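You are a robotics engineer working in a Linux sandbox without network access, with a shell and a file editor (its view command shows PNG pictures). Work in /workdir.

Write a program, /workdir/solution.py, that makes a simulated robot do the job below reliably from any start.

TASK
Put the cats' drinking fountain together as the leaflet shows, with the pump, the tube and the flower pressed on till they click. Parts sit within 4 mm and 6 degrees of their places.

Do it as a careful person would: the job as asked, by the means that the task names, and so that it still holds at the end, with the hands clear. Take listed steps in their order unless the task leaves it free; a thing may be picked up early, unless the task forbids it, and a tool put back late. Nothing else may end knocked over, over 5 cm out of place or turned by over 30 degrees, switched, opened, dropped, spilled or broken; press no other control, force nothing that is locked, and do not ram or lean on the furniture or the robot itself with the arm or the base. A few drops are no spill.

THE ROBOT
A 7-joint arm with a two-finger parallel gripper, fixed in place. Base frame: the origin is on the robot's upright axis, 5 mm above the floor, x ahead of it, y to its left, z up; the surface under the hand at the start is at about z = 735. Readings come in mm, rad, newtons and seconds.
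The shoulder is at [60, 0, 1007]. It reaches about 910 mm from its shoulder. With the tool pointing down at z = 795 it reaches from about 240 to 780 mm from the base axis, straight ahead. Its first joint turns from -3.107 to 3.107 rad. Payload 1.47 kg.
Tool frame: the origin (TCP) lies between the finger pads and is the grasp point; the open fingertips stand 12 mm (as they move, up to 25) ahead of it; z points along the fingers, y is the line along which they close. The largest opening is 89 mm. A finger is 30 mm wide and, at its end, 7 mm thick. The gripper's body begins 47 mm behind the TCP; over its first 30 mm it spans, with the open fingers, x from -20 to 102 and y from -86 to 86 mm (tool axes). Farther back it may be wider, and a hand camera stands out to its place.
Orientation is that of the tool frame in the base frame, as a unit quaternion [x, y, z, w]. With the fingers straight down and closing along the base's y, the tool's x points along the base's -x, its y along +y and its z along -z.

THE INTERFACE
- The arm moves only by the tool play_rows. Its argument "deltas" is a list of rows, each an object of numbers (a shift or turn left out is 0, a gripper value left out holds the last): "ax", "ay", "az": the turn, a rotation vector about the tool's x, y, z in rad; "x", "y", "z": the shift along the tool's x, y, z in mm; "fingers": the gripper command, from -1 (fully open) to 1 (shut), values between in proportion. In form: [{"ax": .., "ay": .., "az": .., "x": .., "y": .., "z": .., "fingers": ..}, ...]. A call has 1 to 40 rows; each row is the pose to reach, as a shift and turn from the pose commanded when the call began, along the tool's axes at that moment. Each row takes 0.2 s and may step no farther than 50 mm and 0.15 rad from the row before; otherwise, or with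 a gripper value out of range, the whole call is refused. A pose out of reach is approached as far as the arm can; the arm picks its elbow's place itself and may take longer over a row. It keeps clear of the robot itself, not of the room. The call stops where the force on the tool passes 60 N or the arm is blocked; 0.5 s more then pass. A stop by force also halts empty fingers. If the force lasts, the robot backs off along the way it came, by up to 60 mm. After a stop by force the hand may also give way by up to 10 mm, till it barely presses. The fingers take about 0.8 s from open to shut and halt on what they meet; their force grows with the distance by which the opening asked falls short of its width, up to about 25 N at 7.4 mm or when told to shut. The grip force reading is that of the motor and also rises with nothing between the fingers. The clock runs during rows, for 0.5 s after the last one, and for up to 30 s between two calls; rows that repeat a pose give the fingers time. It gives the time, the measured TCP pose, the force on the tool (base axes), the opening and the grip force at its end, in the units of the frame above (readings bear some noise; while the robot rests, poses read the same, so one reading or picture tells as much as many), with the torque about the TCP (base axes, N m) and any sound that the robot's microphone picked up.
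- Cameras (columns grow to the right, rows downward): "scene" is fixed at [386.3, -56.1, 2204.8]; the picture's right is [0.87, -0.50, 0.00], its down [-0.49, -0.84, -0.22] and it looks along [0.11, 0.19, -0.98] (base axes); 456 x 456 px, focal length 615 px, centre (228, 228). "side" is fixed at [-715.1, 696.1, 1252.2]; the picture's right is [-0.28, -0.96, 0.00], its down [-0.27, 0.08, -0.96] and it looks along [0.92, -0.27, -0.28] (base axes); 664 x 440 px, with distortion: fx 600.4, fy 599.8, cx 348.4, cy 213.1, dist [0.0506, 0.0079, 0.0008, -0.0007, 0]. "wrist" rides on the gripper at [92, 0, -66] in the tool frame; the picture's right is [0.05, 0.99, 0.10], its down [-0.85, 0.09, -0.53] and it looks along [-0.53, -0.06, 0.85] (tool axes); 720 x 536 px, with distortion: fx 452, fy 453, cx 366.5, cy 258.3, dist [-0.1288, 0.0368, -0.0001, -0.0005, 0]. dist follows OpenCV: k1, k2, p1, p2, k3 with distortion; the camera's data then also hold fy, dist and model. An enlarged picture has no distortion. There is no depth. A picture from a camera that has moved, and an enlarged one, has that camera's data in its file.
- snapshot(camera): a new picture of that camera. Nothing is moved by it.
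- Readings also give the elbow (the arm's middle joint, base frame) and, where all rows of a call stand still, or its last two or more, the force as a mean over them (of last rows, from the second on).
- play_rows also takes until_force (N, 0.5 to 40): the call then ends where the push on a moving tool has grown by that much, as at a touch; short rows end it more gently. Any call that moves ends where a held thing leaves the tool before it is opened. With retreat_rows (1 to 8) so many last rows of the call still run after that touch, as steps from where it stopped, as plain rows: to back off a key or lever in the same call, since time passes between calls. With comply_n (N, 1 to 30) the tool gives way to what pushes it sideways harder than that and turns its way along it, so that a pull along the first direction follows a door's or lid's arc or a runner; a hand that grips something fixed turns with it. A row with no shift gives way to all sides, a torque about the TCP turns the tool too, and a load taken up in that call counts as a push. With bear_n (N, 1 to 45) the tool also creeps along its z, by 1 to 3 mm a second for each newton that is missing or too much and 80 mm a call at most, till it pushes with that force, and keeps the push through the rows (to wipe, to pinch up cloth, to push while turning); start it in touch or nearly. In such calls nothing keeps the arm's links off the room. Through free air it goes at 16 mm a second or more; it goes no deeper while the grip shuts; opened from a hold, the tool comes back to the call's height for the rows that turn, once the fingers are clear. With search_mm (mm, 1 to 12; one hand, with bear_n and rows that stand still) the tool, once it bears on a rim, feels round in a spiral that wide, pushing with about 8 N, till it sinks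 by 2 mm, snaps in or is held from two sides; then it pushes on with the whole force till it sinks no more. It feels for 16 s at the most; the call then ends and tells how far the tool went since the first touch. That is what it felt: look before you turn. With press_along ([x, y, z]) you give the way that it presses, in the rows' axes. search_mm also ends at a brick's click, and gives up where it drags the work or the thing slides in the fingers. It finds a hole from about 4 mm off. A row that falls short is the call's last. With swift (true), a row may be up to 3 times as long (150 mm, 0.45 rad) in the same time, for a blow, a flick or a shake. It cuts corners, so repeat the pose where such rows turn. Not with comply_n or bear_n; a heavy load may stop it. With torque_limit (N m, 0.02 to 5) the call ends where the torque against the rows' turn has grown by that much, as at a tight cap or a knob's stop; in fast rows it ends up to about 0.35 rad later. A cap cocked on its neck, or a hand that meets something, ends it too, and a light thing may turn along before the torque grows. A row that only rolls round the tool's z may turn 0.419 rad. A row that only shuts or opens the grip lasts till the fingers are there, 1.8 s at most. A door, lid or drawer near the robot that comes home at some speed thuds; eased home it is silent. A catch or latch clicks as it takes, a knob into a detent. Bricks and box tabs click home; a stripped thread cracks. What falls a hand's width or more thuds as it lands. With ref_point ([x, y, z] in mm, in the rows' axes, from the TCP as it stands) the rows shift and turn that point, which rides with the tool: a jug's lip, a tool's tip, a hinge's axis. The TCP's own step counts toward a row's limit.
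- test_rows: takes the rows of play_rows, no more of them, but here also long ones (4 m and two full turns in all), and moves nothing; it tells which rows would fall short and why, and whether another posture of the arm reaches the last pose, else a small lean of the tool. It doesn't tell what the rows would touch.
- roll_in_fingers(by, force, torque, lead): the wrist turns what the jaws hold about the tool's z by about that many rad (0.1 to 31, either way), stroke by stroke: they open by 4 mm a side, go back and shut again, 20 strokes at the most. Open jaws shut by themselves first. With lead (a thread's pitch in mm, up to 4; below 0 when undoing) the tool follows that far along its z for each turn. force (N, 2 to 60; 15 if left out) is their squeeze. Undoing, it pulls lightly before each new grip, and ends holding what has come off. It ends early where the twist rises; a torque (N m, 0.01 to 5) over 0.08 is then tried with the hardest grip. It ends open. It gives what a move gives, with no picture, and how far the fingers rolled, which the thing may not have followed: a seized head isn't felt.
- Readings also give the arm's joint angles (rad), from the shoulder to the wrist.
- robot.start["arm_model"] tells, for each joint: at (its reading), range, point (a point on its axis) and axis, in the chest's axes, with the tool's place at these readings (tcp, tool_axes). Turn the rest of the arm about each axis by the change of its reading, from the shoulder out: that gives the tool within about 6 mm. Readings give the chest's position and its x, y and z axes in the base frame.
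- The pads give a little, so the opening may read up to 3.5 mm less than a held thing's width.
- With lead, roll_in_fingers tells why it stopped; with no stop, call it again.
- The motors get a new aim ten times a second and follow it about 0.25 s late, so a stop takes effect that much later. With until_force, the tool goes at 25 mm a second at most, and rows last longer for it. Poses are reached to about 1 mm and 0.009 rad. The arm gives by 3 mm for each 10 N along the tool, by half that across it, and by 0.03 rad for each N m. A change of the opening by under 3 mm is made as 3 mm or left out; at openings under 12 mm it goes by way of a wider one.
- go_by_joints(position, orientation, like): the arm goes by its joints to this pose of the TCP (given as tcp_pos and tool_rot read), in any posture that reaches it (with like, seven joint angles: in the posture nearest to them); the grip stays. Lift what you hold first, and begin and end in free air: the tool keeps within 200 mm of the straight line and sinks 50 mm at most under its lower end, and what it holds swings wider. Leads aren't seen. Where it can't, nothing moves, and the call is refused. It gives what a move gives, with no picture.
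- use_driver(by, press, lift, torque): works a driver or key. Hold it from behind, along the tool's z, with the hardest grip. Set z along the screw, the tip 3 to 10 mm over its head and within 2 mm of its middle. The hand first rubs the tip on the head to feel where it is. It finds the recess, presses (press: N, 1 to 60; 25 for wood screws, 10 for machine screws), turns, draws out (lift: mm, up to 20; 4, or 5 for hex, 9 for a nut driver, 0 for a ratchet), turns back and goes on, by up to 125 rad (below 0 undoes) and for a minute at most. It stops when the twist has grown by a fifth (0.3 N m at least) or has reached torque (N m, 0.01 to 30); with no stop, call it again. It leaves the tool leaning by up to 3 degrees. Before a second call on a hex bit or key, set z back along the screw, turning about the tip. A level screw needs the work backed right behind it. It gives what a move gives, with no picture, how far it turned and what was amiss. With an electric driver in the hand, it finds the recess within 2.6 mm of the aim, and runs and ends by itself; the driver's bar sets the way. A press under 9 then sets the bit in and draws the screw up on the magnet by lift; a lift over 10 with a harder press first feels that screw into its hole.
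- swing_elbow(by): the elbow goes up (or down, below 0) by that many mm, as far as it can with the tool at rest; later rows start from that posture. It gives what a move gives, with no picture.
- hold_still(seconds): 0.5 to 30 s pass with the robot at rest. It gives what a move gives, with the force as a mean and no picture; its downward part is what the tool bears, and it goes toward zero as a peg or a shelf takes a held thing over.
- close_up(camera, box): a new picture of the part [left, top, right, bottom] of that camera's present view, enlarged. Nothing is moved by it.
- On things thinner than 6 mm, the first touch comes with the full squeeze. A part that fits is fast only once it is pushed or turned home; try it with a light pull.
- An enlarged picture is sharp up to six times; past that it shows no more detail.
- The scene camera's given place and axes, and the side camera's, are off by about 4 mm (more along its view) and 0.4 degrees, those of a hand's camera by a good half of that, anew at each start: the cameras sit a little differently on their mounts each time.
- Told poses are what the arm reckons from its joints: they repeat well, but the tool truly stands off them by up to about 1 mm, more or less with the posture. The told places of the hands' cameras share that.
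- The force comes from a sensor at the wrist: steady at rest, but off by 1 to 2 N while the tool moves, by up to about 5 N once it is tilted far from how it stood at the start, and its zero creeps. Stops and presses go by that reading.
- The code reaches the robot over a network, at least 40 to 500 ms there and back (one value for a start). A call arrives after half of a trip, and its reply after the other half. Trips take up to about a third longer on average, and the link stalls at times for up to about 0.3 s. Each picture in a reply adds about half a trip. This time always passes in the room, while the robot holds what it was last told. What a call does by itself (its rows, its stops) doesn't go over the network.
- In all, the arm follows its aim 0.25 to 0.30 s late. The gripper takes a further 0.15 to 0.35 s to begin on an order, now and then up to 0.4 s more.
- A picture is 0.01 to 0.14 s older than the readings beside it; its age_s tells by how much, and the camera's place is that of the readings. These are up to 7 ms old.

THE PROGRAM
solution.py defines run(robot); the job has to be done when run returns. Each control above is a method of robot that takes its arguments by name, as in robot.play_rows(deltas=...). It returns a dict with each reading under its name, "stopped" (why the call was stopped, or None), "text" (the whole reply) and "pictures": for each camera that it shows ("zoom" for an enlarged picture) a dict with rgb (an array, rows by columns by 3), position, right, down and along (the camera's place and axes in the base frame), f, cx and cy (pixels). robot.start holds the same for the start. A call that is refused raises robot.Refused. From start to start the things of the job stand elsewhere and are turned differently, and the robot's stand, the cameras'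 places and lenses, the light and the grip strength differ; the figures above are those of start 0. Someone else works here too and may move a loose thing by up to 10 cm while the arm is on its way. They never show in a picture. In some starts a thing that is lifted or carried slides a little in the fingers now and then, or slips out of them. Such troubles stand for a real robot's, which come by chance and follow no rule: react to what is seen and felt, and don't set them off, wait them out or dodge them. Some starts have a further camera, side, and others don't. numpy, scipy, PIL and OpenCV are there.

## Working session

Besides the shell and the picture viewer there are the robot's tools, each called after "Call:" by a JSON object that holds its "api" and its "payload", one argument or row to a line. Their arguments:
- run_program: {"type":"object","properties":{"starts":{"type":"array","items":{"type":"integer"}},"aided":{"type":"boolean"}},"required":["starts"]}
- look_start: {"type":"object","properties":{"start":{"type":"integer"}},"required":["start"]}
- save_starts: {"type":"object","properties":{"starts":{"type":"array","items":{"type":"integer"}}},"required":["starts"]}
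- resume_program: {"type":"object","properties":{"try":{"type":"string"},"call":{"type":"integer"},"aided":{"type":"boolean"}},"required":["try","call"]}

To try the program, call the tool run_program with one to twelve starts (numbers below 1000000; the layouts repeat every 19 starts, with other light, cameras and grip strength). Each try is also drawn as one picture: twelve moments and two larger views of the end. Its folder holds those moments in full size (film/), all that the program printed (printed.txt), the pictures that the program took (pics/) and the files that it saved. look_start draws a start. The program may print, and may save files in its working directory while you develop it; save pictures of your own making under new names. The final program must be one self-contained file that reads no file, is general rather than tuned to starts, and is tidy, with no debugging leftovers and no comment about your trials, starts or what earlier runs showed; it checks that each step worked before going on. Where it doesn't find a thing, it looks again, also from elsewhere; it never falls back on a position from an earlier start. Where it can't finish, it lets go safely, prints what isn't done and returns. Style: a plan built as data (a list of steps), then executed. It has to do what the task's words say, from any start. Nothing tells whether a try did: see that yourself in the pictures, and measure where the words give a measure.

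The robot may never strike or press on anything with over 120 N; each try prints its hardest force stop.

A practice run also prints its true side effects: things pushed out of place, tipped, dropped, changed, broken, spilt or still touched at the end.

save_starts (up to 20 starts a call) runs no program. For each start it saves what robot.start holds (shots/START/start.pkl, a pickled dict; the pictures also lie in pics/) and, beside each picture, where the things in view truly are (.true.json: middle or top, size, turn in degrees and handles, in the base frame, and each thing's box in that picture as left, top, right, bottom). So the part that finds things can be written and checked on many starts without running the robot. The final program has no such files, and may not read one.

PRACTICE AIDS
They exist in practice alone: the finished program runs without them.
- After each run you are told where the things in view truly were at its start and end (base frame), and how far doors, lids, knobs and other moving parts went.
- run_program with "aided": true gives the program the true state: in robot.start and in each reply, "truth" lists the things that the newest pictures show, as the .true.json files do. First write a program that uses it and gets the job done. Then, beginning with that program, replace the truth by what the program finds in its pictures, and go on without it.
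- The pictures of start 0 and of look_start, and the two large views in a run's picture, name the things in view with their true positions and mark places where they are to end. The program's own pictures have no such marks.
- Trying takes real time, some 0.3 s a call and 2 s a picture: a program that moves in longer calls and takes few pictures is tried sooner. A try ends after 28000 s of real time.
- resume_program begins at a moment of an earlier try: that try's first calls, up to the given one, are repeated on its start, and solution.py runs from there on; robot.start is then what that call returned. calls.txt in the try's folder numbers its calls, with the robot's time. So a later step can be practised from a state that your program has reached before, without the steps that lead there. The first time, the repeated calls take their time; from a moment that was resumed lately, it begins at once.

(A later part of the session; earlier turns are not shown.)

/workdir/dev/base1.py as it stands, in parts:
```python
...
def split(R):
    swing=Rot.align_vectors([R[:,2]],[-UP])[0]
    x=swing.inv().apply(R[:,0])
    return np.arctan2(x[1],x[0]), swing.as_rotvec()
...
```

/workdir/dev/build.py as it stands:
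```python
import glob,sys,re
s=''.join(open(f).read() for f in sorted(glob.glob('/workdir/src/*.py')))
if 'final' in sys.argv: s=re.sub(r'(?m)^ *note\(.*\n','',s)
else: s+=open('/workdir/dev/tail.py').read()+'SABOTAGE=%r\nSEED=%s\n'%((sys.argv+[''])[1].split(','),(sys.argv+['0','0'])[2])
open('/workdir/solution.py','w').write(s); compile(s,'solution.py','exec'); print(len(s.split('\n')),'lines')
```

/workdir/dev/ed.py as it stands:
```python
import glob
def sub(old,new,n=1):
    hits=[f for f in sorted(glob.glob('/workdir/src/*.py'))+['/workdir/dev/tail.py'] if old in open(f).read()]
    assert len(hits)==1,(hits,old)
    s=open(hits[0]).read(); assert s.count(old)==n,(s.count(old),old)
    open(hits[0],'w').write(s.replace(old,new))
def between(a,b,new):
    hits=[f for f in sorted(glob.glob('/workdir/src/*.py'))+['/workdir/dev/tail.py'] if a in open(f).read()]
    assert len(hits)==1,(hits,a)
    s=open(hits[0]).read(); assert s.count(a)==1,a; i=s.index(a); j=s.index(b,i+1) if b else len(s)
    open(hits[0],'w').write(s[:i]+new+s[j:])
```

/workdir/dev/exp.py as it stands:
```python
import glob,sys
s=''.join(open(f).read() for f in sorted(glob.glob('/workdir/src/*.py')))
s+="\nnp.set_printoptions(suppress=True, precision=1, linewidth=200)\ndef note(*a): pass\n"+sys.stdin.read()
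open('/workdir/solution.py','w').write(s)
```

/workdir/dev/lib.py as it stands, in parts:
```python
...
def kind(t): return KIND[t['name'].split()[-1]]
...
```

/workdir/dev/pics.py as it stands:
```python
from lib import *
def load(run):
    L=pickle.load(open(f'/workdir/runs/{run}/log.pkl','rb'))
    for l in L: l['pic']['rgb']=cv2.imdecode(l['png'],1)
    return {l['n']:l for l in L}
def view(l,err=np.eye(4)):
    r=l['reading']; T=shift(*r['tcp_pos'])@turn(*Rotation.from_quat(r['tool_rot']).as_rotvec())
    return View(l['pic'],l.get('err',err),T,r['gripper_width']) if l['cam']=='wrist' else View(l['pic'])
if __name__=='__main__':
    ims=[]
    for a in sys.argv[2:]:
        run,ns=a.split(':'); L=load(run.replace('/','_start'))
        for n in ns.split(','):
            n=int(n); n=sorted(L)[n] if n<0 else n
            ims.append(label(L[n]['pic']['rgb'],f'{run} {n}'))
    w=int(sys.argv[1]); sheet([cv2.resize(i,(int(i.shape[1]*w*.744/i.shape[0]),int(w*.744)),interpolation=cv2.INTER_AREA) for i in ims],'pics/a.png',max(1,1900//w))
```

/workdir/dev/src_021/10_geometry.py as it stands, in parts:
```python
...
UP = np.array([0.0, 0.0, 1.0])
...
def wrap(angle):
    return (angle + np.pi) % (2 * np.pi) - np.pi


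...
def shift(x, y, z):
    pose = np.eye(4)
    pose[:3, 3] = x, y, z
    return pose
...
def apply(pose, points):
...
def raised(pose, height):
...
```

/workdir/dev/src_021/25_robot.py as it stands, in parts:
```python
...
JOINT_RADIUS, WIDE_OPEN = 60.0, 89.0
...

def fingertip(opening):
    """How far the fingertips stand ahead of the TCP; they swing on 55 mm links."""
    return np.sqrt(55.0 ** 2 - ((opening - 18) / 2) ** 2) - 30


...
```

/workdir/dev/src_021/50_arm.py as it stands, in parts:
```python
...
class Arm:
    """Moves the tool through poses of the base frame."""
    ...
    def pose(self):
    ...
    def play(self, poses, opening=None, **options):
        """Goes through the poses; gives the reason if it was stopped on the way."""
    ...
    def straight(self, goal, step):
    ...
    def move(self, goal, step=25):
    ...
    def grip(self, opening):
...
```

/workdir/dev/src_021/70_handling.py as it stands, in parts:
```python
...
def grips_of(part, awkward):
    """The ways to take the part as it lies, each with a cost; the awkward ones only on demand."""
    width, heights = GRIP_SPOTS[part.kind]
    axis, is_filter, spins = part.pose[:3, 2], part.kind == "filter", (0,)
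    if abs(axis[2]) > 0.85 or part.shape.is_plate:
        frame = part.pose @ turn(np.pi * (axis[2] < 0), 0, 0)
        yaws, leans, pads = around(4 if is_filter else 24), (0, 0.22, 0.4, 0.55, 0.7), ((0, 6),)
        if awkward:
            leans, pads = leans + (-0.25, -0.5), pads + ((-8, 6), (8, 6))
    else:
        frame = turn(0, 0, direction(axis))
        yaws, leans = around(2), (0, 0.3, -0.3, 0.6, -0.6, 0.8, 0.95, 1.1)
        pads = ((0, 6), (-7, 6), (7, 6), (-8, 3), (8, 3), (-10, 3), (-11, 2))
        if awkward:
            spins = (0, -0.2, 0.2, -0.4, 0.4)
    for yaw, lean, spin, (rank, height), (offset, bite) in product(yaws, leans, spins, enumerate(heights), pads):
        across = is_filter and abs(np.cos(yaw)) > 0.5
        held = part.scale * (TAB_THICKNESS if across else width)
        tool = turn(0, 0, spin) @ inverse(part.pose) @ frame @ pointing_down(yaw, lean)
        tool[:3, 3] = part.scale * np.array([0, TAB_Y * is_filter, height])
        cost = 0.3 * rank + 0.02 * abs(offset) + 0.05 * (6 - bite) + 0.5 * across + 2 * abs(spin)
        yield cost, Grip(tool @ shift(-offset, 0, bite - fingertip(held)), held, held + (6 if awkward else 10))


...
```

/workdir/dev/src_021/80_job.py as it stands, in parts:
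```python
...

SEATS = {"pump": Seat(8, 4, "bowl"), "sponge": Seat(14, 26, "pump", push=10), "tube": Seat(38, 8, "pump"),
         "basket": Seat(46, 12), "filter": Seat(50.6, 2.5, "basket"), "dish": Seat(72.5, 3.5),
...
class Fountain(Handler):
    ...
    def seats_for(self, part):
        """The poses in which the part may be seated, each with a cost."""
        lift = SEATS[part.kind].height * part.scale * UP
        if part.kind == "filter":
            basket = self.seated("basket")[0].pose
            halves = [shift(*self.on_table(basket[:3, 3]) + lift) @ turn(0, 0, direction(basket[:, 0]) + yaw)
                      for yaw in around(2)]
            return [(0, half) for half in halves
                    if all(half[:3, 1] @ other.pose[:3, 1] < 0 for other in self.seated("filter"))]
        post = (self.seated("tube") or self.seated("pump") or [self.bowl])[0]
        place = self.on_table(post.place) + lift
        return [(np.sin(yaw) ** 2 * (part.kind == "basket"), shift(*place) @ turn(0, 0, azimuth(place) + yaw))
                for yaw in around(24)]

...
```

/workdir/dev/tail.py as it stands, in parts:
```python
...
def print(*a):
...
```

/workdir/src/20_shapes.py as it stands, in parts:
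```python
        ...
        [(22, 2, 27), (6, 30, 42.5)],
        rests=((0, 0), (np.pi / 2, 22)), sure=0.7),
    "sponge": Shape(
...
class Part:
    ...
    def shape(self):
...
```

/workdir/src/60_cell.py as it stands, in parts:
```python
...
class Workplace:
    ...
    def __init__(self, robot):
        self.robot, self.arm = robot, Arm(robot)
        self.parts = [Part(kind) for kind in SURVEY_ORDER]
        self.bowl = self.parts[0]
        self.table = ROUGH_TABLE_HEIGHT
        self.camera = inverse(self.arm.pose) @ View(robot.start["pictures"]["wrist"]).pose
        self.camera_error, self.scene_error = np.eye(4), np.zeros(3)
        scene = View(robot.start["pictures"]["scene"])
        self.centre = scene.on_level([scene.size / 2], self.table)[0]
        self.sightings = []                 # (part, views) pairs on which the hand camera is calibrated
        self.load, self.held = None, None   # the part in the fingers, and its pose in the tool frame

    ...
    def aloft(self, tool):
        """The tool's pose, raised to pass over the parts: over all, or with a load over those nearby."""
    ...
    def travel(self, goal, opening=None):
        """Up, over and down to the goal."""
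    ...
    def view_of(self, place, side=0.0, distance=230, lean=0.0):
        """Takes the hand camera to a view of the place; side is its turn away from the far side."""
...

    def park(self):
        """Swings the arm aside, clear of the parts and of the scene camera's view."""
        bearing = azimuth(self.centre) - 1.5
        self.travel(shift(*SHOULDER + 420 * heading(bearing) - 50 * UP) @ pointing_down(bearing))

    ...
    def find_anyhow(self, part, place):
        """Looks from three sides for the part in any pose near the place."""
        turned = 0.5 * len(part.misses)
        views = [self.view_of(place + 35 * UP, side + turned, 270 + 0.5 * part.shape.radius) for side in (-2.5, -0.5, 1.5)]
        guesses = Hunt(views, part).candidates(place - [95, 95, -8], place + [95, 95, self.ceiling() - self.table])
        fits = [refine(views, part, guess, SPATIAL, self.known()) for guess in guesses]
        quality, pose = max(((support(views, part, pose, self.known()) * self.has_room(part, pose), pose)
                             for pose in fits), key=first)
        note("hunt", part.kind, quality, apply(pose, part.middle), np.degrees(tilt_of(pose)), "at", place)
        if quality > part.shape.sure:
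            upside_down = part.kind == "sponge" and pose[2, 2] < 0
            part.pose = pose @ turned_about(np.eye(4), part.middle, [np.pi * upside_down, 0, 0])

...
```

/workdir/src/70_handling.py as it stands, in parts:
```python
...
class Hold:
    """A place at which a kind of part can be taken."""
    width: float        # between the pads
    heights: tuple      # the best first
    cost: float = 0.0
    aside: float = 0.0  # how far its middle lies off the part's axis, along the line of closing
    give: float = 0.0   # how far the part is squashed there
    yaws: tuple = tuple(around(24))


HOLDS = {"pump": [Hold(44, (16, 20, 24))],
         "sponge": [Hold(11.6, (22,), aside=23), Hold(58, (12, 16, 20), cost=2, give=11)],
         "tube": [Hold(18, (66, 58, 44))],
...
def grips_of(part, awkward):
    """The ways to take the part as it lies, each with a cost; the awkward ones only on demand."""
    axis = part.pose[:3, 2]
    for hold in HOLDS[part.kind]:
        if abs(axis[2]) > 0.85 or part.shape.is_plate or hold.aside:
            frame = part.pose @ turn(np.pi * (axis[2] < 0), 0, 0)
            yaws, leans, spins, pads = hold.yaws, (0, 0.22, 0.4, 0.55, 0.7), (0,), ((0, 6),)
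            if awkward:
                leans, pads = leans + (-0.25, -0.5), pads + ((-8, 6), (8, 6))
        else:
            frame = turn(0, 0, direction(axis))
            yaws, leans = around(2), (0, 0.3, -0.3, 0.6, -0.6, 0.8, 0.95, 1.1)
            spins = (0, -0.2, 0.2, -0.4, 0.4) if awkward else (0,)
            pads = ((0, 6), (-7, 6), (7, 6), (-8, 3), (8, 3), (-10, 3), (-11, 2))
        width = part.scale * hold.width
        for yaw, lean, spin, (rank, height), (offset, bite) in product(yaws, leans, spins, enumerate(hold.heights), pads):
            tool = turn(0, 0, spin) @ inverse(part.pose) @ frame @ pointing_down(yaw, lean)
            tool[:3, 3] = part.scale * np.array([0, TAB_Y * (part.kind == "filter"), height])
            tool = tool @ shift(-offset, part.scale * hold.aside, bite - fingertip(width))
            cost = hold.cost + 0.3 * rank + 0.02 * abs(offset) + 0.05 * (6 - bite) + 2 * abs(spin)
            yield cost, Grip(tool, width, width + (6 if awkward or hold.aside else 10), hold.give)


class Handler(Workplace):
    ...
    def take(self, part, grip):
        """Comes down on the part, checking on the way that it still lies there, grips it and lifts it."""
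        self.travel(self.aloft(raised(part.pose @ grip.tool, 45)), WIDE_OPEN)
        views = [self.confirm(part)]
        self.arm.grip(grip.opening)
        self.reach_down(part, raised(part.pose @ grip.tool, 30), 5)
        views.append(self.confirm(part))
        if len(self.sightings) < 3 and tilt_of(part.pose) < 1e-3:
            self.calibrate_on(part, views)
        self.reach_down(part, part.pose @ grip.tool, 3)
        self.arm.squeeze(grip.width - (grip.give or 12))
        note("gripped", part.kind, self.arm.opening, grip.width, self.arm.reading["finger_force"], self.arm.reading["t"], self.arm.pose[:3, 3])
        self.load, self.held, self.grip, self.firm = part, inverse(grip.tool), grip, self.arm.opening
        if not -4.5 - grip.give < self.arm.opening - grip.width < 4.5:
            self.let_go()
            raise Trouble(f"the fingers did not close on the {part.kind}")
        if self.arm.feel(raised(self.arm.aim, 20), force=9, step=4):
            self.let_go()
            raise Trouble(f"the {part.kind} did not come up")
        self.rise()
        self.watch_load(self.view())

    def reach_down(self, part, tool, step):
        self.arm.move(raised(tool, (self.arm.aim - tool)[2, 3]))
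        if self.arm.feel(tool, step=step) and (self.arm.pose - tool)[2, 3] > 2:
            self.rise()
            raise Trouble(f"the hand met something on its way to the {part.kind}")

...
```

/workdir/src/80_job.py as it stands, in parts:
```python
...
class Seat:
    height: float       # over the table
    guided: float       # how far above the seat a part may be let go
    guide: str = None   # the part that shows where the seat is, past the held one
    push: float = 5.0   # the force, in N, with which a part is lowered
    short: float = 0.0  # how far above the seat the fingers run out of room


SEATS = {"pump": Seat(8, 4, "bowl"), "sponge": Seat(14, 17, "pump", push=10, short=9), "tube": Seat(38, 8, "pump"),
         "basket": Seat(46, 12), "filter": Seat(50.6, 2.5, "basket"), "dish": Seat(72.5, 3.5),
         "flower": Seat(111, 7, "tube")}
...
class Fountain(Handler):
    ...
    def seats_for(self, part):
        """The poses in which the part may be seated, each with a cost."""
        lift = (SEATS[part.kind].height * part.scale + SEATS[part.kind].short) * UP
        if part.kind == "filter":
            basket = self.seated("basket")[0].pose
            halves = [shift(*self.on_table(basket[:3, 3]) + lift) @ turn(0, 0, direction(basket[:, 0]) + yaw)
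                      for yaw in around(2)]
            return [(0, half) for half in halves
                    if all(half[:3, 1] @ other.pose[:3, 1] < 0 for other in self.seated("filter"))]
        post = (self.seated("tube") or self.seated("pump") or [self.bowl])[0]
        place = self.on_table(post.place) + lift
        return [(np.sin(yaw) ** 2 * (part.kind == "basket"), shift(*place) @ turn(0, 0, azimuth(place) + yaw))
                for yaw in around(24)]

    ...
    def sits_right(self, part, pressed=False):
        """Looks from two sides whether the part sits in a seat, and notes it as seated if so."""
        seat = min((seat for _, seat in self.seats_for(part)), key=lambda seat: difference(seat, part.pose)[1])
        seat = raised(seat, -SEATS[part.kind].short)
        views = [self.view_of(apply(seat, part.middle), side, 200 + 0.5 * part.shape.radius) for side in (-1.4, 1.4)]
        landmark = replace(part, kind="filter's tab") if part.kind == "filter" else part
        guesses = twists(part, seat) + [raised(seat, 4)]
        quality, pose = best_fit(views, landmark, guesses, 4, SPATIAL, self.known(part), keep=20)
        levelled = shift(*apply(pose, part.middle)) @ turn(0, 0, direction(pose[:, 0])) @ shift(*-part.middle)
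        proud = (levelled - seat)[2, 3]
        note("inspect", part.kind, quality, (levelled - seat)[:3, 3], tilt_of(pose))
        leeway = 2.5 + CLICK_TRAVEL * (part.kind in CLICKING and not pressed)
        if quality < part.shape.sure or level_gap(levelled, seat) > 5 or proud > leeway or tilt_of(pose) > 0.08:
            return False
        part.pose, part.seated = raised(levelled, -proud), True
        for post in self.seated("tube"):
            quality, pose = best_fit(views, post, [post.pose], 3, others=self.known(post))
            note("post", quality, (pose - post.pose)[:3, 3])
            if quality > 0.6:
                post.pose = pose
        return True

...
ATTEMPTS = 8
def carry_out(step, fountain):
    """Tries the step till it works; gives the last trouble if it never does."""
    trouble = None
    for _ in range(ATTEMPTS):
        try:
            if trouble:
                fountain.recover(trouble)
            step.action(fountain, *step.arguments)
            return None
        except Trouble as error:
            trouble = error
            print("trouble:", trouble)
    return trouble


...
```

View /workdir/pics/a.png

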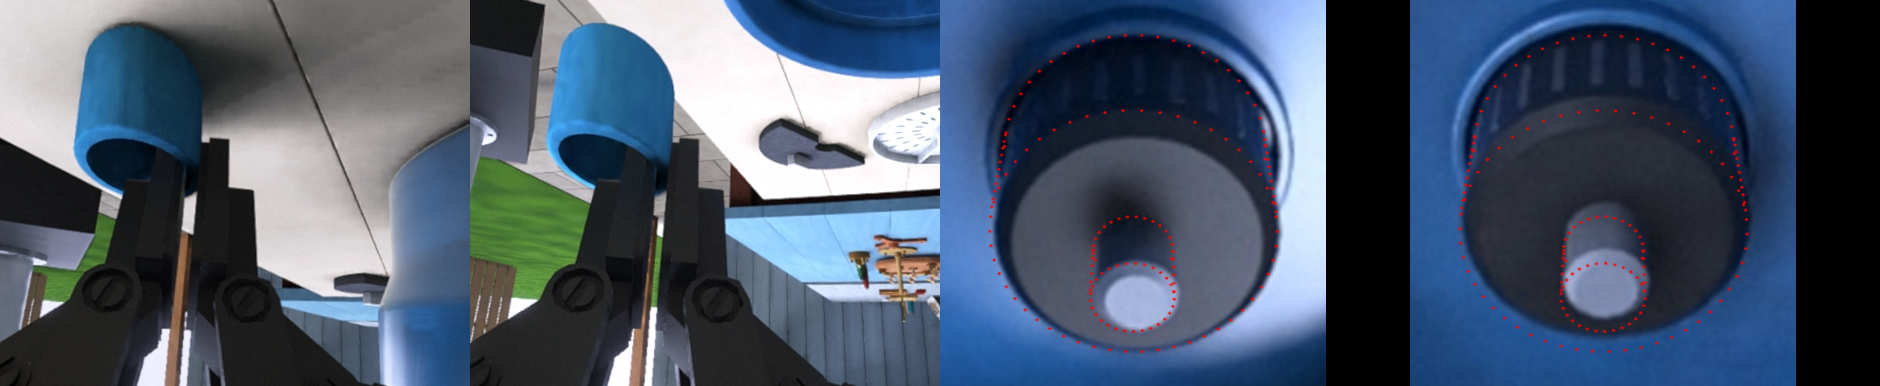

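```bash
cd /workdir/dev && python3 - <<'EOF'
from ed import *
sub('''    short: float = 0.0  # how far above the seat the fingers run out of room
''','')
sub('"sponge": Seat(14, 17, "pump", push=10, short=9)','"sponge": Seat(14, 26, "pump", push=10)')
sub('''        lift = (SEATS[part.kind].height * part.scale + SEATS[part.kind].short) * UP
''','''        lift = SEATS[part.kind].height * part.scale * UP
''')
sub('''        seat = raised(seat, -SEATS[part.kind].short)
''','')
sub('''    aside: float = 0.0  # how far its middle lies off the part's axis, along the line of closing
''','')
sub("[Hold(11.6, (22,), aside=23), Hold(58, (12, 16, 20), cost=2, give=11)]","[Hold(58, (12, 16, 20), give=11)]")
sub(" or part.shape.is_plate or hold.aside:"," or part.shape.is_plate:")
sub("shift(-offset, part.scale * hold.aside, bite","shift(-offset, 0, bite")
sub("6 if awkward or hold.aside else","6 if awkward else")
sub("sure=0.7),","sure=0.65),")
sub('''        self.sightings = []  ''','''        self.setbacks = 0                   # in the present step; after each, views are taken from other sides
        self.sightings = []  ''')
sub('''        views = [self.view_of(apply(seat, part.middle), side, 200 + 0.5 * part.shape.radius) for side in (-1.4, 1.4)]
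''','''        views = self.views_of(apply(seat, part.middle), (-1.4, 1.4), 200 + 0.5 * part.shape.radius)
''')
sub('''        turned = 0.5 * len(part.misses)
        views = [self.view_of(place + 35 * UP, side + turned, 270 + 0.5 * part.shape.radius) for side in (-2.5, -0.5, 1.5)]
''','''        sides = np.array([-2.5, -0.5, 1.5]) + 0.5 * len(part.misses)
        views = self.views_of(place + 35 * UP, sides, 270 + 0.5 * part.shape.radius)
''')
sub('''    def park(self):''','''    def views_of(self, place, sides, distance):
        return [self.view_of(place, side, distance) for side in sorted(wrap(np.add(sides, 0.7 * self.setbacks)))]

    def park(self):''')
sub('''    for _ in range(ATTEMPTS):
''','''    for attempt in range(ATTEMPTS):
        fountain.setbacks = attempt
''')
sub("self.travel(self.aloft(raised(part.pose @ grip.tool, 45)), WIDE_OPEN)","self.travel(self.aloft(backed_off(part.pose @ grip.tool, 45)), WIDE_OPEN)")
sub("self.reach_down(part, raised(part.pose @ grip.tool, 30), 5)","self.reach_down(part, backed_off(part.pose @ grip.tool, 30), 5, raised)")
sub("self.reach_down(part, part.pose @ grip.tool, 3)","self.reach_down(part, part.pose @ grip.tool, 3, backed_off)")
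sub('''    def reach_down(self, part, tool, step):
        self.arm.move(raised(tool,''','''    def reach_down(self, part, tool, step, above):
        self.arm.move(above(tool,''')
sub('''def fingertip(opening):''','''def backed_off(tool, height):
    """The tool's pose, raised without moving along the line of closing."""
    way = UP - tool[2, 1] * tool[:3, 1]
    return shift(*way * height / way[2]) @ tool


def fingertip(opening):''')
EOF
cd .. && python3 dev/build.py
cat > dev/judge.py <<'EOF'
# verdict from the truth in the last logged pictures
import sys,pickle,glob,numpy as np
for d in sorted(glob.glob('/workdir/runs/%s_*'%sys.argv[1])):
    print(d, sorted(x.split('/')[-1] for x in glob.glob(d+'/*')))
    break
EOF
python3 dev/judge.py 022
```

```text
1680 lines
/workdir/runs/022_start15 ['calls.txt', 'film', 'film.png', 'log.pkl', 'notes.txt', 'pics', 'printed.txt', 'solution.py']
```

Call:
{"api": "run_program", "payload": {
  "starts": [7,11,13,14,16,18,19,20,21,23],
  "aided": true
}}

```text
start 7: the program ran to its end; ended at 666 s after 339 calls; force stops 0; side effects: none; picture: runs/024_start7/film.png
truly, at the start (base frame, mm): fountain bowl middle [640.0, 315.0, 790.0], turned -41.0 degrees; sponge sleeve middle [543.0, 177.0, 761.0], turned 61.0 degrees; filter basket middle [421.0, 610.0, 763.0], turned -177.0 degrees; charcoal filter middle [317.0, 404.0, 762.0], turned 147.0 degrees; charcoal filter middle [751.0, -25.0, 762.0], turned -31.0 degrees; drinking dish middle [858.0, 98.0, 765.0], turned 52.0 degrees; fountain pump middle [445.0, 251.0, 771.0], turned 144.0 degrees; riser tube middle [492.0, 423.0, 759.0], turned -65.0 degrees; flower spout middle [598.0, 105.0, 762.0], turned 0.0 degrees
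truly, at the end (base frame, mm): fountain bowl middle [641.0, 316.0, 790.0], turned -41.0 degrees; sponge sleeve middle [641.0, 315.0, 776.0], turned 122.0 degrees; filter basket middle [642.0, 317.0, 812.0], turned -152.0 degrees; charcoal filter middle [664.0, 277.0, 815.0], turned -152.0 degrees; charcoal filter middle [621.0, 358.0, 815.0], turned 28.0 degrees; drinking dish middle [641.0, 316.0, 842.0], turned 20.0 degrees; fountain pump middle [641.0, 316.0, 780.0], turned 143.0 degrees; riser tube middle [641.0, 316.0, 834.0], turned 125.0 degrees; flower spout middle [641.0, 316.0, 881.0], turned -1.0 degrees
trouble: the basket no longer lies where it did
END seated 9 heard snap snap snap peak 28 N cpu 69

start 11: the program ran to its end; ended at 752 s after 358 calls; force stops 0; side effects: none; picture: runs/024_start11/film.png
truly, at the start (base frame, mm): fountain bowl middle [279.0, 584.0, 772.0], turned -4.0 degrees; sponge sleeve middle [116.0, 457.0, 744.0], turned -173.0 degrees; filter basket middle [553.0, 644.0, 746.0], turned 6.0 degrees; charcoal filter middle [-23.0, 451.0, 745.0], turned 171.0 degrees; charcoal filter middle [564.0, 413.0, 745.0], turned -1.0 degrees; drinking dish middle [-143.0, 652.0, 748.0], turned 90.0 degrees; fountain pump middle [107.0, 621.0, 754.0], turned 39.0 degrees; riser tube middle [146.0, 701.0, 743.0], turned -108.0 degrees; flower spout middle [415.0, 395.0, 745.0], turned -176.0 degrees
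truly, at the end (base frame, mm): fountain bowl middle [279.0, 584.0, 772.0], turned -5.0 degrees; sponge sleeve middle [280.0, 584.0, 759.0], turned -177.0 degrees; filter basket middle [280.0, 585.0, 794.0], turned 69.0 degrees; charcoal filter middle [322.0, 569.0, 797.0], turned -111.0 degrees; charcoal filter middle [238.0, 601.0, 797.0], turned 69.0 degrees; drinking dish middle [279.0, 585.0, 823.0], turned 85.0 degrees; fountain pump middle [279.0, 584.0, 763.0], turned 50.0 degrees; riser tube middle [279.0, 584.0, 816.0], turned -29.0 degrees; flower spout middle [279.0, 584.0, 862.0], turned -170.0 degrees
#212 t447.5 STOP stopped in row 4: the held thing left the tool; the commanded pose is now the measured one [506.2, 464.3, 843.8] 16.8
trouble: the part slipped out of the fingers
END seated 9 heard snap snap snap peak 32 N cpu 72

start 13: the program ran to its end; ended at 688 s after 334 calls; force stops 0; side effects: none; picture: runs/024_start13/film.png
truly, at the start (base frame, mm): fountain bowl middle [577.0, 232.0, 773.0], turned -20.0 degrees; sponge sleeve middle [441.0, 165.0, 746.0], turned -68.0 degrees; filter basket middle [439.0, 621.0, 748.0], turned 1.0 degrees; charcoal filter middle [310.0, 365.0, 747.0], turned -49.0 degrees; charcoal filter middle [755.0, -64.0, 747.0], turned -57.0 degrees; drinking dish middle [870.0, 44.0, 750.0], turned 39.0 degrees; fountain pump middle [618.0, 38.0, 756.0], turned -52.0 degrees; riser tube middle [753.0, 203.0, 745.0], turned 69.0 degrees; flower spout middle [497.0, 462.0, 747.0], turned 104.0 degrees
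truly, at the end (base frame, mm): fountain bowl middle [579.0, 235.0, 773.0], turned -20.0 degrees; sponge sleeve middle [580.0, 236.0, 760.0], turned 36.0 degrees; filter basket middle [579.0, 235.0, 794.0], turned 24.0 degrees; charcoal filter middle [562.0, 274.0, 797.0], turned 24.0 degrees; charcoal filter middle [597.0, 195.0, 797.0], turned -156.0 degrees; drinking dish middle [579.0, 234.0, 822.0], turned 24.0 degrees; fountain pump middle [579.0, 235.0, 764.0], turned -42.0 degrees; riser tube middle [579.0, 235.0, 815.0], turned 86.0 degrees; flower spout middle [579.0, 235.0, 859.0], turned 98.0 degrees
trouble: the views of the bowl do not agree
END seated 9 heard snap snap snap peak 22 N cpu 66

start 14: the program ran to its end; ended at 644 s after 295 calls; force stops 0; side effects: none; picture: runs/024_start14/film.png
truly, at the start (base frame, mm): fountain bowl middle [462.0, 491.0, 785.0], turned 43.0 degrees; sponge sleeve middle [354.0, 339.0, 758.0], turned -116.0 degrees; filter basket middle [672.0, 285.0, 760.0], turned -64.0 degrees; charcoal filter middle [80.0, 666.0, 759.0], turned 138.0 degrees; charcoal filter middle [545.0, 179.0, 759.0], turned -23.0 degrees; drinking dish middle [352.0, 690.0, 762.0], turned 106.0 degrees; fountain pump middle [198.0, 469.0, 768.0], turned -126.0 degrees; riser tube middle [246.0, 390.0, 756.0], turned 104.0 degrees; flower spout middle [300.0, 435.0, 759.0], turned 64.0 degrees
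truly, at the end (base frame, mm): fountain bowl middle [504.0, 399.0, 785.0], turned 44.0 degrees; sponge sleeve middle [504.0, 399.0, 772.0], turned 165.0 degrees; filter basket middle [504.0, 398.0, 806.0], turned 26.0 degrees; charcoal filter middle [523.0, 360.0, 809.0], turned -153.0 degrees; charcoal filter middle [485.0, 437.0, 809.0], turned 26.0 degrees; drinking dish middle [504.0, 399.0, 835.0], turned 103.0 degrees; fountain pump middle [504.0, 399.0, 776.0], turned -126.0 degrees; riser tube middle [504.0, 399.0, 827.0], turned -48.0 degrees; flower spout middle [504.0, 399.0, 872.0], turned 57.0 degrees
trouble: the views of the bowl do not agree
END seated 9 heard snap snap snap peak 20 N cpu 56

start 16: the program ran to its end; ended at 601 s after 324 calls; force stops 0; side effects: none; picture: runs/024_start16/film.png
truly, at the start (base frame, mm): fountain bowl middle [413.0, 504.0, 772.0], turned -57.0 degrees; sponge sleeve middle [358.0, 288.0, 746.0], turned 38.0 degrees; filter basket middle [631.0, 325.0, 748.0], turned 58.0 degrees; charcoal filter middle [90.0, 627.0, 747.0], turned -15.0 degrees; charcoal filter middle [531.0, 174.0, 747.0], turned -92.0 degrees; drinking dish middle [159.0, 809.0, 750.0], turned 42.0 degrees; fountain pump middle [294.0, 606.0, 755.0], turned -38.0 degrees; riser tube middle [325.0, 645.0, 775.0], turned 25.0 degrees; flower spout middle [260.0, 386.0, 747.0], turned -35.0 degrees
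truly, at the end (base frame, mm): fountain bowl middle [413.0, 504.0, 772.0], turned -57.0 degrees; sponge sleeve middle [413.0, 504.0, 759.0], turned 28.0 degrees; filter basket middle [414.0, 504.0, 792.0], turned 55.0 degrees; charcoal filter middle [381.0, 529.0, 795.0], turned 55.0 degrees; charcoal filter middle [447.0, 482.0, 795.0], turned -125.0 degrees; drinking dish middle [414.0, 504.0, 819.0], turned 52.0 degrees; fountain pump middle [413.0, 504.0, 763.0], turned -44.0 degrees; riser tube middle [413.0, 504.0, 812.0], turned 16.0 degrees; flower spout middle [413.0, 504.0, 854.0], turned -35.0 degrees
END seated 9 heard snap snap snap peak 33 N cpu 61

start 18: the program ran to its end; ended at 827 s after 417 calls; force stops 0; side effects: none; picture: runs/024_start18/film.png
truly, at the start (base frame, mm): fountain bowl middle [693.0, 38.0, 778.0], turned -178.0 degrees; sponge sleeve middle [470.0, 11.0, 753.0], turned 15.0 degrees; filter basket middle [878.0, -153.0, 755.0], turned -31.0 degrees; charcoal filter middle [344.0, 289.0, 754.0], turned -14.0 degrees; charcoal filter middle [695.0, -232.0, 754.0], turned -37.0 degrees; drinking dish middle [528.0, 349.0, 757.0], turned 13.0 degrees; fountain pump middle [501.0, 157.0, 763.0], turned 49.0 degrees; riser tube middle [364.0, 98.0, 752.0], turned 157.0 degrees; flower spout middle [565.0, -109.0, 755.0], turned -95.0 degrees
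truly, at the end (base frame, mm): fountain bowl middle [693.0, 38.0, 778.0], turned -178.0 degrees; sponge sleeve middle [693.0, 38.0, 766.0], turned 13.0 degrees; filter basket middle [694.0, 37.0, 798.0], turned 3.0 degrees; charcoal filter middle [693.0, 77.0, 801.0], turned 3.0 degrees; charcoal filter middle [696.0, -3.0, 801.0], turned -176.0 degrees; drinking dish middle [694.0, 37.0, 824.0], turned 19.0 degrees; fountain pump middle [693.0, 38.0, 770.0], turned 53.0 degrees; riser tube middle [693.0, 38.0, 817.0], turned -97.0 degrees; flower spout middle [693.0, 38.0, 858.0], turned -85.0 degrees
#82 t173.4 STOP stopped in row 1: the held thing left the tool; the commanded pose is now the measured one [468.7, 11.6, 768.3] 52.4
trouble: the basket no longer lies where it did
#214 t437.7 STOP stopped in row 5: the held thing left the tool; the commanded pose is now the measured one [838.3, -95.6, 868.8] 15.2
trouble: the part slipped out of the fingers
trouble: the hand met something on its way to the filter
trouble: the hand met something on its way to the filter
END seated 9 heard snap snap snap peak 42 N cpu 82

start 19: the program ran to its end; ended at 647 s after 336 calls; force stops 0; side effects: none; picture: runs/024_start19/film.png
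truly, at the start (base frame, mm): fountain bowl middle [624.0, 315.0, 774.0], turned -70.0 degrees; sponge sleeve middle [376.0, 278.0, 747.0], turned -102.0 degrees; filter basket middle [859.0, 157.0, 749.0], turned 51.0 degrees; charcoal filter middle [278.0, 358.0, 748.0], turned 140.0 degrees; charcoal filter middle [715.0, 26.0, 748.0], turned 122.0 degrees; drinking dish middle [333.0, 564.0, 751.0], turned 24.0 degrees; fountain pump middle [503.0, 499.0, 757.0], turned -42.0 degrees; riser tube middle [554.0, 92.0, 746.0], turned -113.0 degrees; flower spout middle [392.0, 422.0, 748.0], turned 73.0 degrees
truly, at the end (base frame, mm): fountain bowl middle [619.0, 312.0, 774.0], turned -70.0 degrees; sponge sleeve middle [618.0, 311.0, 761.0], turned -116.0 degrees; filter basket middle [619.0, 312.0, 795.0], turned 14.0 degrees; charcoal filter middle [608.0, 354.0, 798.0], turned 14.0 degrees; charcoal filter middle [629.0, 272.0, 798.0], turned -166.0 degrees; drinking dish middle [619.0, 312.0, 824.0], turned 20.0 degrees; fountain pump middle [619.0, 312.0, 765.0], turned -42.0 degrees; riser tube middle [619.0, 312.0, 816.0], turned -132.0 degrees; flower spout middle [619.0, 312.0, 861.0], turned 73.0 degrees
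trouble: the tube no longer lies where it did
trouble: the flower does not sit right after pressing
END seated 9 heard snap snap snap peak 39 N cpu 60

start 20: the program ran to its end; ended at 718 s after 374 calls; force stops 0; side effects: none; picture: runs/024_start20/film.png
truly, at the start (base frame, mm): fountain bowl middle [546.0, 295.0, 788.0], turned -58.0 degrees; sponge sleeve middle [461.0, 134.0, 759.0], turned 166.0 degrees; filter basket middle [796.0, 78.0, 761.0], turned -45.0 degrees; charcoal filter middle [285.0, 343.0, 760.0], turned 136.0 degrees; charcoal filter middle [659.0, -50.0, 760.0], turned -43.0 degrees; drinking dish middle [366.0, 626.0, 763.0], turned 28.0 degrees; fountain pump middle [564.0, 111.0, 770.0], turned -76.0 degrees; riser tube middle [360.0, 252.0, 758.0], turned 40.0 degrees; flower spout middle [291.0, 496.0, 761.0], turned 46.0 degrees
truly, at the end (base frame, mm): fountain bowl middle [546.0, 295.0, 788.0], turned -58.0 degrees; sponge sleeve middle [547.0, 294.0, 774.0], turned -177.0 degrees; filter basket middle [546.0, 295.0, 810.0], turned 31.0 degrees; charcoal filter middle [570.0, 255.0, 813.0], turned -150.0 degrees; charcoal filter middle [522.0, 332.0, 813.0], turned 31.0 degrees; drinking dish middle [545.0, 295.0, 840.0], turned -1.0 degrees; fountain pump middle [546.0, 295.0, 778.0], turned -72.0 degrees; riser tube middle [546.0, 295.0, 832.0], turned 116.0 degrees; flower spout middle [546.0, 295.0, 879.0], turned 47.0 degrees
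trouble: the sponge does not sit right
END seated 9 heard snap snap snap peak 39 N cpu 75

start 21: the program ran to its end; ended at 676 s after 307 calls; force stops 0; side effects: none; picture: runs/024_start21/film.png
truly, at the start (base frame, mm): fountain bowl middle [222.0, 624.0, 781.0], turned -5.0 degrees; sponge sleeve middle [426.0, 436.0, 754.0], turned -91.0 degrees; filter basket middle [541.0, 591.0, 756.0], turned 3.0 degrees; charcoal filter middle [-84.0, 463.0, 755.0], turned -30.0 degrees; charcoal filter middle [588.0, 415.0, 755.0], turned -145.0 degrees; drinking dish middle [-119.0, 709.0, 758.0], turned -8.0 degrees; fountain pump middle [87.0, 408.0, 764.0], turned 116.0 degrees; riser tube middle [273.0, 397.0, 753.0], turned 25.0 degrees; flower spout middle [43.0, 598.0, 756.0], turned -22.0 degrees; leaflet middle [257.0, 874.0, 875.0], turned 8.0 degrees
truly, at the end (base frame, mm): fountain bowl middle [223.0, 624.0, 781.0], turned -6.0 degrees; sponge sleeve middle [222.0, 623.0, 768.0], turned -93.0 degrees; filter basket middle [222.0, 623.0, 801.0], turned 74.0 degrees; charcoal filter middle [261.0, 611.0, 804.0], turned -106.0 degrees; charcoal filter middle [181.0, 635.0, 804.0], turned 75.0 degrees; drinking dish middle [222.0, 624.0, 828.0], turned -36.0 degrees; fountain pump middle [223.0, 624.0, 772.0], turned 115.0 degrees; riser tube middle [223.0, 624.0, 821.0], turned 179.0 degrees; flower spout middle [223.0, 624.0, 864.0], turned -15.0 degrees
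END seated 9 heard snap snap snap peak 12 N cpu 49

start 23: the program ran to its end; ended at 605 s after 311 calls; force stops 0; side effects: none; picture: runs/024_start23/film.png
truly, at the start (base frame, mm): fountain bowl middle [418.0, 530.0, 774.0], turned -32.0 degrees; sponge sleeve middle [209.0, 459.0, 746.0], turned -99.0 degrees; filter basket middle [676.0, 534.0, 748.0], turned -74.0 degrees; charcoal filter middle [56.0, 405.0, 747.0], turned 174.0 degrees; charcoal filter middle [649.0, 342.0, 747.0], turned -6.0 degrees; drinking dish middle [56.0, 607.0, 750.0], turned 86.0 degrees; fountain pump middle [373.0, 350.0, 756.0], turned -103.0 degrees; riser tube middle [240.0, 610.0, 745.0], turned 165.0 degrees; flower spout middle [528.0, 352.0, 748.0], turned 136.0 degrees
truly, at the end (base frame, mm): fountain bowl middle [420.0, 530.0, 774.0], turned -38.0 degrees; sponge sleeve middle [420.0, 531.0, 760.0], turned -107.0 degrees; filter basket middle [421.0, 530.0, 795.0], turned -128.0 degrees; charcoal filter middle [456.0, 502.0, 799.0], turned -128.0 degrees; charcoal filter middle [387.0, 556.0, 799.0], turned 51.0 degrees; drinking dish middle [420.0, 531.0, 824.0], turned 80.0 degrees; fountain pump middle [420.0, 530.0, 765.0], turned -114.0 degrees; riser tube middle [420.0, 530.0, 817.0], turned -40.0 degrees; flower spout middle [420.0, 530.0, 862.0], turned 146.0 degrees
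END seated 9 heard snap snap snap peak 35 N cpu 50
```

```bash
cd /workdir && F='grep -v pic\|spot'; echo 13; $F runs/024_start13/notes.txt | head -5; echo 14;  $F runs/024_start14/notes.txt | head -4; echo 18; $F runs/024_start18/notes.txt | grep -A28 "#214" | cut -c1-110; echo 19;  $F runs/024_start19/notes.txt | grep -B16 -A5 "after pressing" | cut -c1-110; echo 20;  $F runs/024_start20/notes.txt | grep -B8 -A6 "does not sit" | cut -c1-110
```

```text
13
    calibrated 738.82 0.9765 [-0.4  3.6  2.4] [0.88 0.79 0.85 0.44]
trouble: the views of the bowl do not agree
    calibrated 734.12 0.9975 [-0.6  2.3  0.5] [0.8  0.96 0.88 0.8 ]
done: find the parts and measure the bowl
    locate pump 0.91 [619.   38.2 734.1] 0.0
14
trouble: the views of the bowl do not agree
    calibrated 745.44 1.0217 [0.76 0.42 0.62] [0.91 0.71 0.87 0.93]
done: find the parts and measure the bowl
    locate pump 0.87 [197.8 468.5 745.4] 0.0
18
#214 t437.7 STOP stopped in row 5: the held thing left the tool; the commanded pose is now the measured one [8
trouble: the part slipped out of the fingers
    fountain bowl 0.86 [-0.2   0.06  0.  ]
    locate basket 0.94 [846.5 -95.7 741.7] 0.0
    grip basket 2.09 [ 6.3  3.7 38.6] lean 0.4 0.4
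    confirm basket 0.98 [ 0.25 -0.01  0.  ]
    confirm basket 0.93 [-0.19  0.12  0.  ]
    gripped basket 27.6 27.75 27.8 469.0 [839.8 -95.3 780.4]
    in hand 0.94 0.58 [-0.52  0.13  0.01] [-0.01 -0.02  0.  ]
    in hand 0.96 0.92 [ 0.   -0.21 -0.06] [ 0.  0. -0.]
    lowered basket [0. 0. 0.] [0.64 0.26 0.36] [-0.4  0.   0.6] 2
    #249 ELBOW [-0.6  0.8  1.1  1.3 -0.7  1.4 -2.1]
    inspect basket 0.81 [0.34 0.08 0.33] 0.0
    post 0.63 [-0.21  0.62  0.  ]
done: lower the basket over the tube
    #251 ELBOW [-1.3  0.2  2.1  2.3 -0.2  1.   0.2]
    #252 ELBOW [-1.3  0.2  2.1  2.3 -0.2  1.   0.2]
    locate filter 0.94 [334.4 249.9 741.7] 0.0
    grip filter 1.03 [-0.  43.6 40.1] lean 0.0 0.0
    #254 ELBOW [-1.2  0.2  2.1  2.4 -0.3  0.9 -0.3]
    #255 ELBOW [-1.2  0.2  2.1  2.4 -0.3  0.9 -0.3]
    confirm filter 0.95 [-0.1   0.02  0.  ]
    #257 ELBOW [-1.2  0.2  2.1  2.4 -0.3  0.9 -0.3]
    #258 ELBOW [-1.2  0.2  2.1  2.4 -0.3  0.9 -0.3]
    #259 ELBOW [-1.2 -0.2  2.   2.5  0.3  0.6 -0.7]
    confirm filter 0.9 [0.07 0.16 0.  ]
    #261 ELBOW [-1.2 -0.2  2.   2.5  0.3  0.6 -0.7]
    #262 ELBOW [-1.3 -0.3  2.1  2.5  0.5  0.6 -0.9]
    #263 ELBOW [-1.3 -0.3  2.1  2.5  0.5  0.6 -0.9]
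19
      press [-1.  -1.3  3.6] 900.3 897.9
      press [-0.6 -0.7  5.9] 900.3 895.4
      press [-1.4 -1.   9.2] 900.2 892.9
      press [-2.  -1.3 12. ] 900.2 890.4
      press [-2.9 -1.7 14.3] 900.2 887.9
      press [-2.8 -2.  17.8] 900.2 885.4
      press [-2.  -1.9 20. ] 900.1 882.9
      press [-2.8 -2.1 23.8] 900.1 880.4
      press [-3.6 -2.5 26.2] 899.9 877.9
      press [-3.9 -2.6 29.5] 899.8 875.4
      press [-4.  -2.9 31.6] 899.7 872.9
      press [-4.1 -2.5 34.1] 899.5 870.4
      press [-4.4 -2.9 37. ] 899.4 867.9
    #314 t599.2 HEARD snap
      press [-2.9 -1.4 38.4] 898.7 865.4
    inspect flower 0.85 [-5.2 -3.  -0.1] 0.0
trouble: the flower does not sit right after pressing
    fountain dish 0.76 [-5.2 -2.9  0. ]
    inspect flower 0.83 [ 0.16 -0.06 -0.35] 0.01
    post 0.0 [0. 0. 0.]
    inspect flower 0.85 [ 0.22 -0.21  0.11] 0.01
    post 0.0 [0. 0. 0.]
20
    #87 ELBOW [-2.  -0.6  2.5  1.8  0.5  0.9  0.3]
    lowered sponge [0. 0. 0.] [-0.2 -1.  16.4] [ 0.1 -0.7 -0.2] 1
    #88 ELBOW [-2.  -0.6  2.5  1.8  0.5  0.9  0.3]
    #89 ELBOW [-2.  -0.6  2.4  1.7  0.4  1.   0.3]
    #90 ELBOW [-1.8 -0.5  2.2  1.8  0.5  1.1  1.1]
    #91 ELBOW [-1.8 -0.5  2.2  1.8  0.5  1.1  1.1]
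    #93 ELBOW [-2.2 -0.5  2.6  1.6  0.3  1.1 -1.6]
    inspect sponge 0.53 [-3.5  1.9  0.1] 0.04
trouble: the sponge does not sit right
    #95 ELBOW [-2.2 -0.5  2.6  1.6  0.3  1.1 -1.6]
    #96 ELBOW [-1.9 -0.   2.4  1.8  0.1  1.  -0.1]
    fountain bowl 0.9 [ 0.91 -0.27  0.  ]
    #98 ELBOW [-2.  -0.4  2.4  1.8  0.3  1.1  0.5]
    #99 ELBOW [-2.  -0.4  2.4  1.8  0.3  1.1  0.5]
    #101 ELBOW [-2.2 -0.5  2.6  1.6  0.3  1.1 -2.3]
```

```bash
cd /workdir && F='grep -v spot\|ELBOW'; $F runs/024_start18/notes.txt | grep -A42 "lower the basket" | cut -c1-110; grep -c ELBOW runs/024_*/notes.txt | tr '\n' ' '; $F runs/024_start20/notes.txt | grep -A32 "gripped sponge" | grep -v pic | head -22 | cut -c1-110; sed -n 10,20p runs/024_start13/notes.txt
```

```text
done: lower the basket over the tube
    #253 t511.0 pic wrist
    locate filter 0.94 [334.4 249.9 741.7] 0.0
    grip filter 1.03 [-0.  43.6 40.1] lean 0.0 0.0
    #256 t515.2 pic wrist
    confirm filter 0.95 [-0.1   0.02  0.  ]
    #260 t522.5 pic wrist
    confirm filter 0.9 [0.07 0.16 0.  ]
    gripped filter 26.0 25.9 27.8 529.2 [345.4 292.6 781.7]
    #267 t532.2 pic wrist
    in hand 0.78 0.37 [-0.79 -0.93 -0.5 ] [ 0.   -0.01 -0.02]
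    #270 t540.2 pic wrist
    in hand 0.82 0.74 [0.06 0.24 0.11] [-0. -0. -0.]
    guide basket 0.8 [-0.1  -0.24  0.  ] [0. 0. 0.]
    #273 t544.5 pic wrist
    in hand 0.79 0.65 [0.7 0.1 1.7] [-0.01  0.03  0.  ]
    lowered filter [0. 0. 0.] [0.74 0.71 0.46] [-0.2  0.  -0.3] 2
    #281 t565.7 pic wrist
    #284 t572.4 pic wrist
    inspect filter 1.0 [ 1.5  1.  -0.1] 0.02
    post 0.64 [0.28 0.35 0.  ]
done: lay the first filter in the basket
    #286 t577.6 pic wrist
    locate filter 0.95 [ 670.8 -263.8  741.7] 0.0
    grip filter 1.19 [-0.  43.6 40.1] lean 0.0 0.0
    #288 t581.8 pic wrist
    confirm filter 0.94 [0.16 0.38 0.  ]
    #292 t589.1 pic wrist
    confirm filter 0.96 [-0.45 -0.16  0.  ]
trouble: the hand met something on its way to the filter
    #299 t600.5 pic wrist
    fountain bowl 0.76 [-0.05  0.09  0.  ]
    #301 t604.3 pic wrist
    locate filter 0.96 [ 671.1 -263.7  741.7] 0.0
    grip filter 1.19 [-0.  43.6 40.1] lean 0.0 0.0
    #303 t608.5 pic wrist
    confirm filter 0.95 [-0.14  0.08  0.  ]
    #306 t615.1 pic wrist
    confirm filter 0.96 [ 0.03 -0.    0.  ]
trouble: the hand met something on its way to the filter
    #312 t625.7 pic wrist
    fountain bowl 0.79 [-0.01 -0.27  0.  ]
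    #315 t630.1 pic wrist
runs/024_start11/notes.txt:0 runs/024_start13/notes.txt:0 runs/024_start14/notes.txt:0 runs/024_start16/notes.txt:11 runs/024_start18/notes.txt:127 runs/024_start19/notes.txt:0 runs/024_start20/notes.txt:248 runs/024_start21/notes.txt:0 runs/024_start23/notes.txt:0 runs/024_start7/notes.txt:25     gripped sponge 50.9 61.28 1.6 157.0 [461.2 133.8 774.2]
    in hand 0.96 0.39 [ 0.2  -0.67  0.58] [ 0.   -0.   -0.03]
    in hand 0.95 0.27 [-0.39 -0.48 -0.68] [ 0.    0.   -0.03]
    guide pump 0.91 [-0.16  0.48  0.  ] [0. 0. 0.]
    in hand 0.95 0.42 [ 0.42  0.97 -0.63] [-0.    0.   -0.04]
    lowered sponge [0. 0. 0.] [-0.2 -1.  16.4] [ 0.1 -0.7 -0.2] 1
    inspect sponge 0.53 [-3.5  1.9  0.1] 0.04
trouble: the sponge does not sit right
    fountain bowl 0.9 [ 0.91 -0.27  0.  ]
    inspect sponge 0.54 [-3.2  1.3  0.2] 0.1
    locate sponge 0.66 [530.9 298.8 746.6] 0.0
    hunt sponge 0.94 [543.6 296.9 789.3] 161.55 at [546.6 293.4 746.6]
    inspect sponge 0.54 [-3.3  2.6  1.1] 0.08
    grip sponge 2.52 [ 0.   0.  27.2] lean 0.32 0.0
    confirm sponge 0.86 [-0.33  0.74  0.  ]
    confirm sponge 0.79 [-0.48 -0.28  0.  ]
    gripped sponge 61.1 61.29 26.5 250.4 [539.8 301.7 803.3]
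    in hand 0.94 0.6 [-0.  -0.1  1.2] [-0.    0.01 -0.01]
    in hand 0.9 0.49 [-0.62  0.29 -0.16] [-0.  0.  0.]
    guide pump 0.88 [-1.  -0.4  0. ] [0. 0. 0.]
    in hand 0.88 0.69 [ 0.45 -0.28  0.04] [ 0.01 -0.   -0.  ]
    lowered sponge [0. 0. 0.] [0.7  0.35 0.53] [-2.   0.2  7. ] 1
    spot tube 0.73 [763.6 209.7 745.7]
    #4 t17.4 pic wrist
    #10 t35.0 pic wrist
    #13 t40.2 pic wrist
    #15 t44.5 pic wrist
    #17 t48.8 pic wrist
    calibrated 738.82 0.9765 [-0.4  3.6  2.4] [0.88 0.79 0.85 0.44]
trouble: the views of the bowl do not agree
    #20 t55.8 pic scene
    spot bowl 0.5 [592.2 244.7 776.8]
    spot dish 0.86 [881.8  54.  754.9]
```

```bash
cd /workdir && sed -n 288,297p runs/024_start18/calls.txt | tr '\n' ';'; python3 dev/exp.py <<'EOF'
def run(robot):
    print(robot.start['text'][:700])
    a=Arm(robot)
    for k in range(3):
        r=a.play(a.straight(raised(a.aim,-5),3),until_force=4); print(r and r[:60],a.pose[:3,3],a.force,np.round(a.reading['joint angles'],2))
EOF
python3 - <<'EOF'
import sys; sys.path.insert(0,'/workdir/dev')
from pics import *
L=load('024_start18')
for n in (286,288,292,299,303,306): print(n,L[n]['reading']['tcp_pos'],np.round(L[n]['reading']['joint angles'],2),L[n]['reading']['elbow'],L[n]['reading']['wrist_force'])
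L=load('024_start13')
for n in (4,10): print(n,L[n]['reading']['tcp_pos'],np.round(L[n]['reading']['joint angles'],2),L[n]['parts'][0]['pose'][:3,3],L[n]['parts'][0]['scale'],[t['centre'] for t in L[n]['truth'] if kind(t)=='bowl'])
EOF
sed -n 4,10p runs/024_start13/calls.txt | tr '\n' ';'
```

```text
288 582.0 s snapshot;289 584.0 s play_rows;290 585.0 s play_rows;291 589.1 s play_rows;292 589.3 s snapshot;293 590.5 s play_rows;294 593.6 s play_rows;295 595.9 s play_rows;296 596.9 s play_rows;297 599.6 s play_rows;286 [712.0, -230.7, 919.0] [-3.06 -1.29  1.61  0.76  1.35  1.74 -0.44] [345.2, -29.1, 1087.0] [-0.3, -0.1, 0.0]
288 [698.1, -210.7, 897.2] [-2.88 -1.26  1.66  1.03  1.27  1.65 -1.79] [345.0, 23.1, 1090.9] [-0.1, -0.3, -0.3]
292 [698.7, -209.7, 812.9] [-2.83 -1.39  1.7   1.13  1.36  1.53 -1.83] [351.1, 39.0, 1054.0] [0.1, 0.1, -0.3]
299 [696.7, 21.5, 1048.1] [-2.27 -1.13  1.35  1.33  1.32  1.67 -0.6 ] [266.9, 167.1, 1142.1] [-0.1, 0.0, -0.2]
303 [696.4, -214.1, 901.6] [-2.88 -1.27  1.62  1.02  1.3   1.67 -1.71] [344.9, 20.9, 1090.2] [0.0, -0.1, -0.2]
306 [697.1, -213.8, 817.2] [-2.83 -1.38  1.7   1.13  1.35  1.54 -1.75] [351.0, 38.0, 1055.7] [0.0, -0.3, -0.3]
4 [532.8, 235.6, 944.2] [ 0.33 -0.04  0.13  2.37 -0.04  0.32  0.07] [586.36 240.22 735.  ] 1.0050000000000001 [[577.0, 232.0, 773.0]]
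10 [547.8, 238.2, 933.3] [ 0.04  0.3   0.46  1.8  -0.15  1.08 -1.86] [579.97 232.76 738.82] 0.9900000000000001 [[577.0, 232.0, 773.0]]
4 17.5 s snapshot;5 20.5 s play_rows;6 24.0 s play_rows;7 28.0 s play_rows;8 29.6 s play_rows;9 35.0 s play_rows;10 35.1 s snapshot;
```

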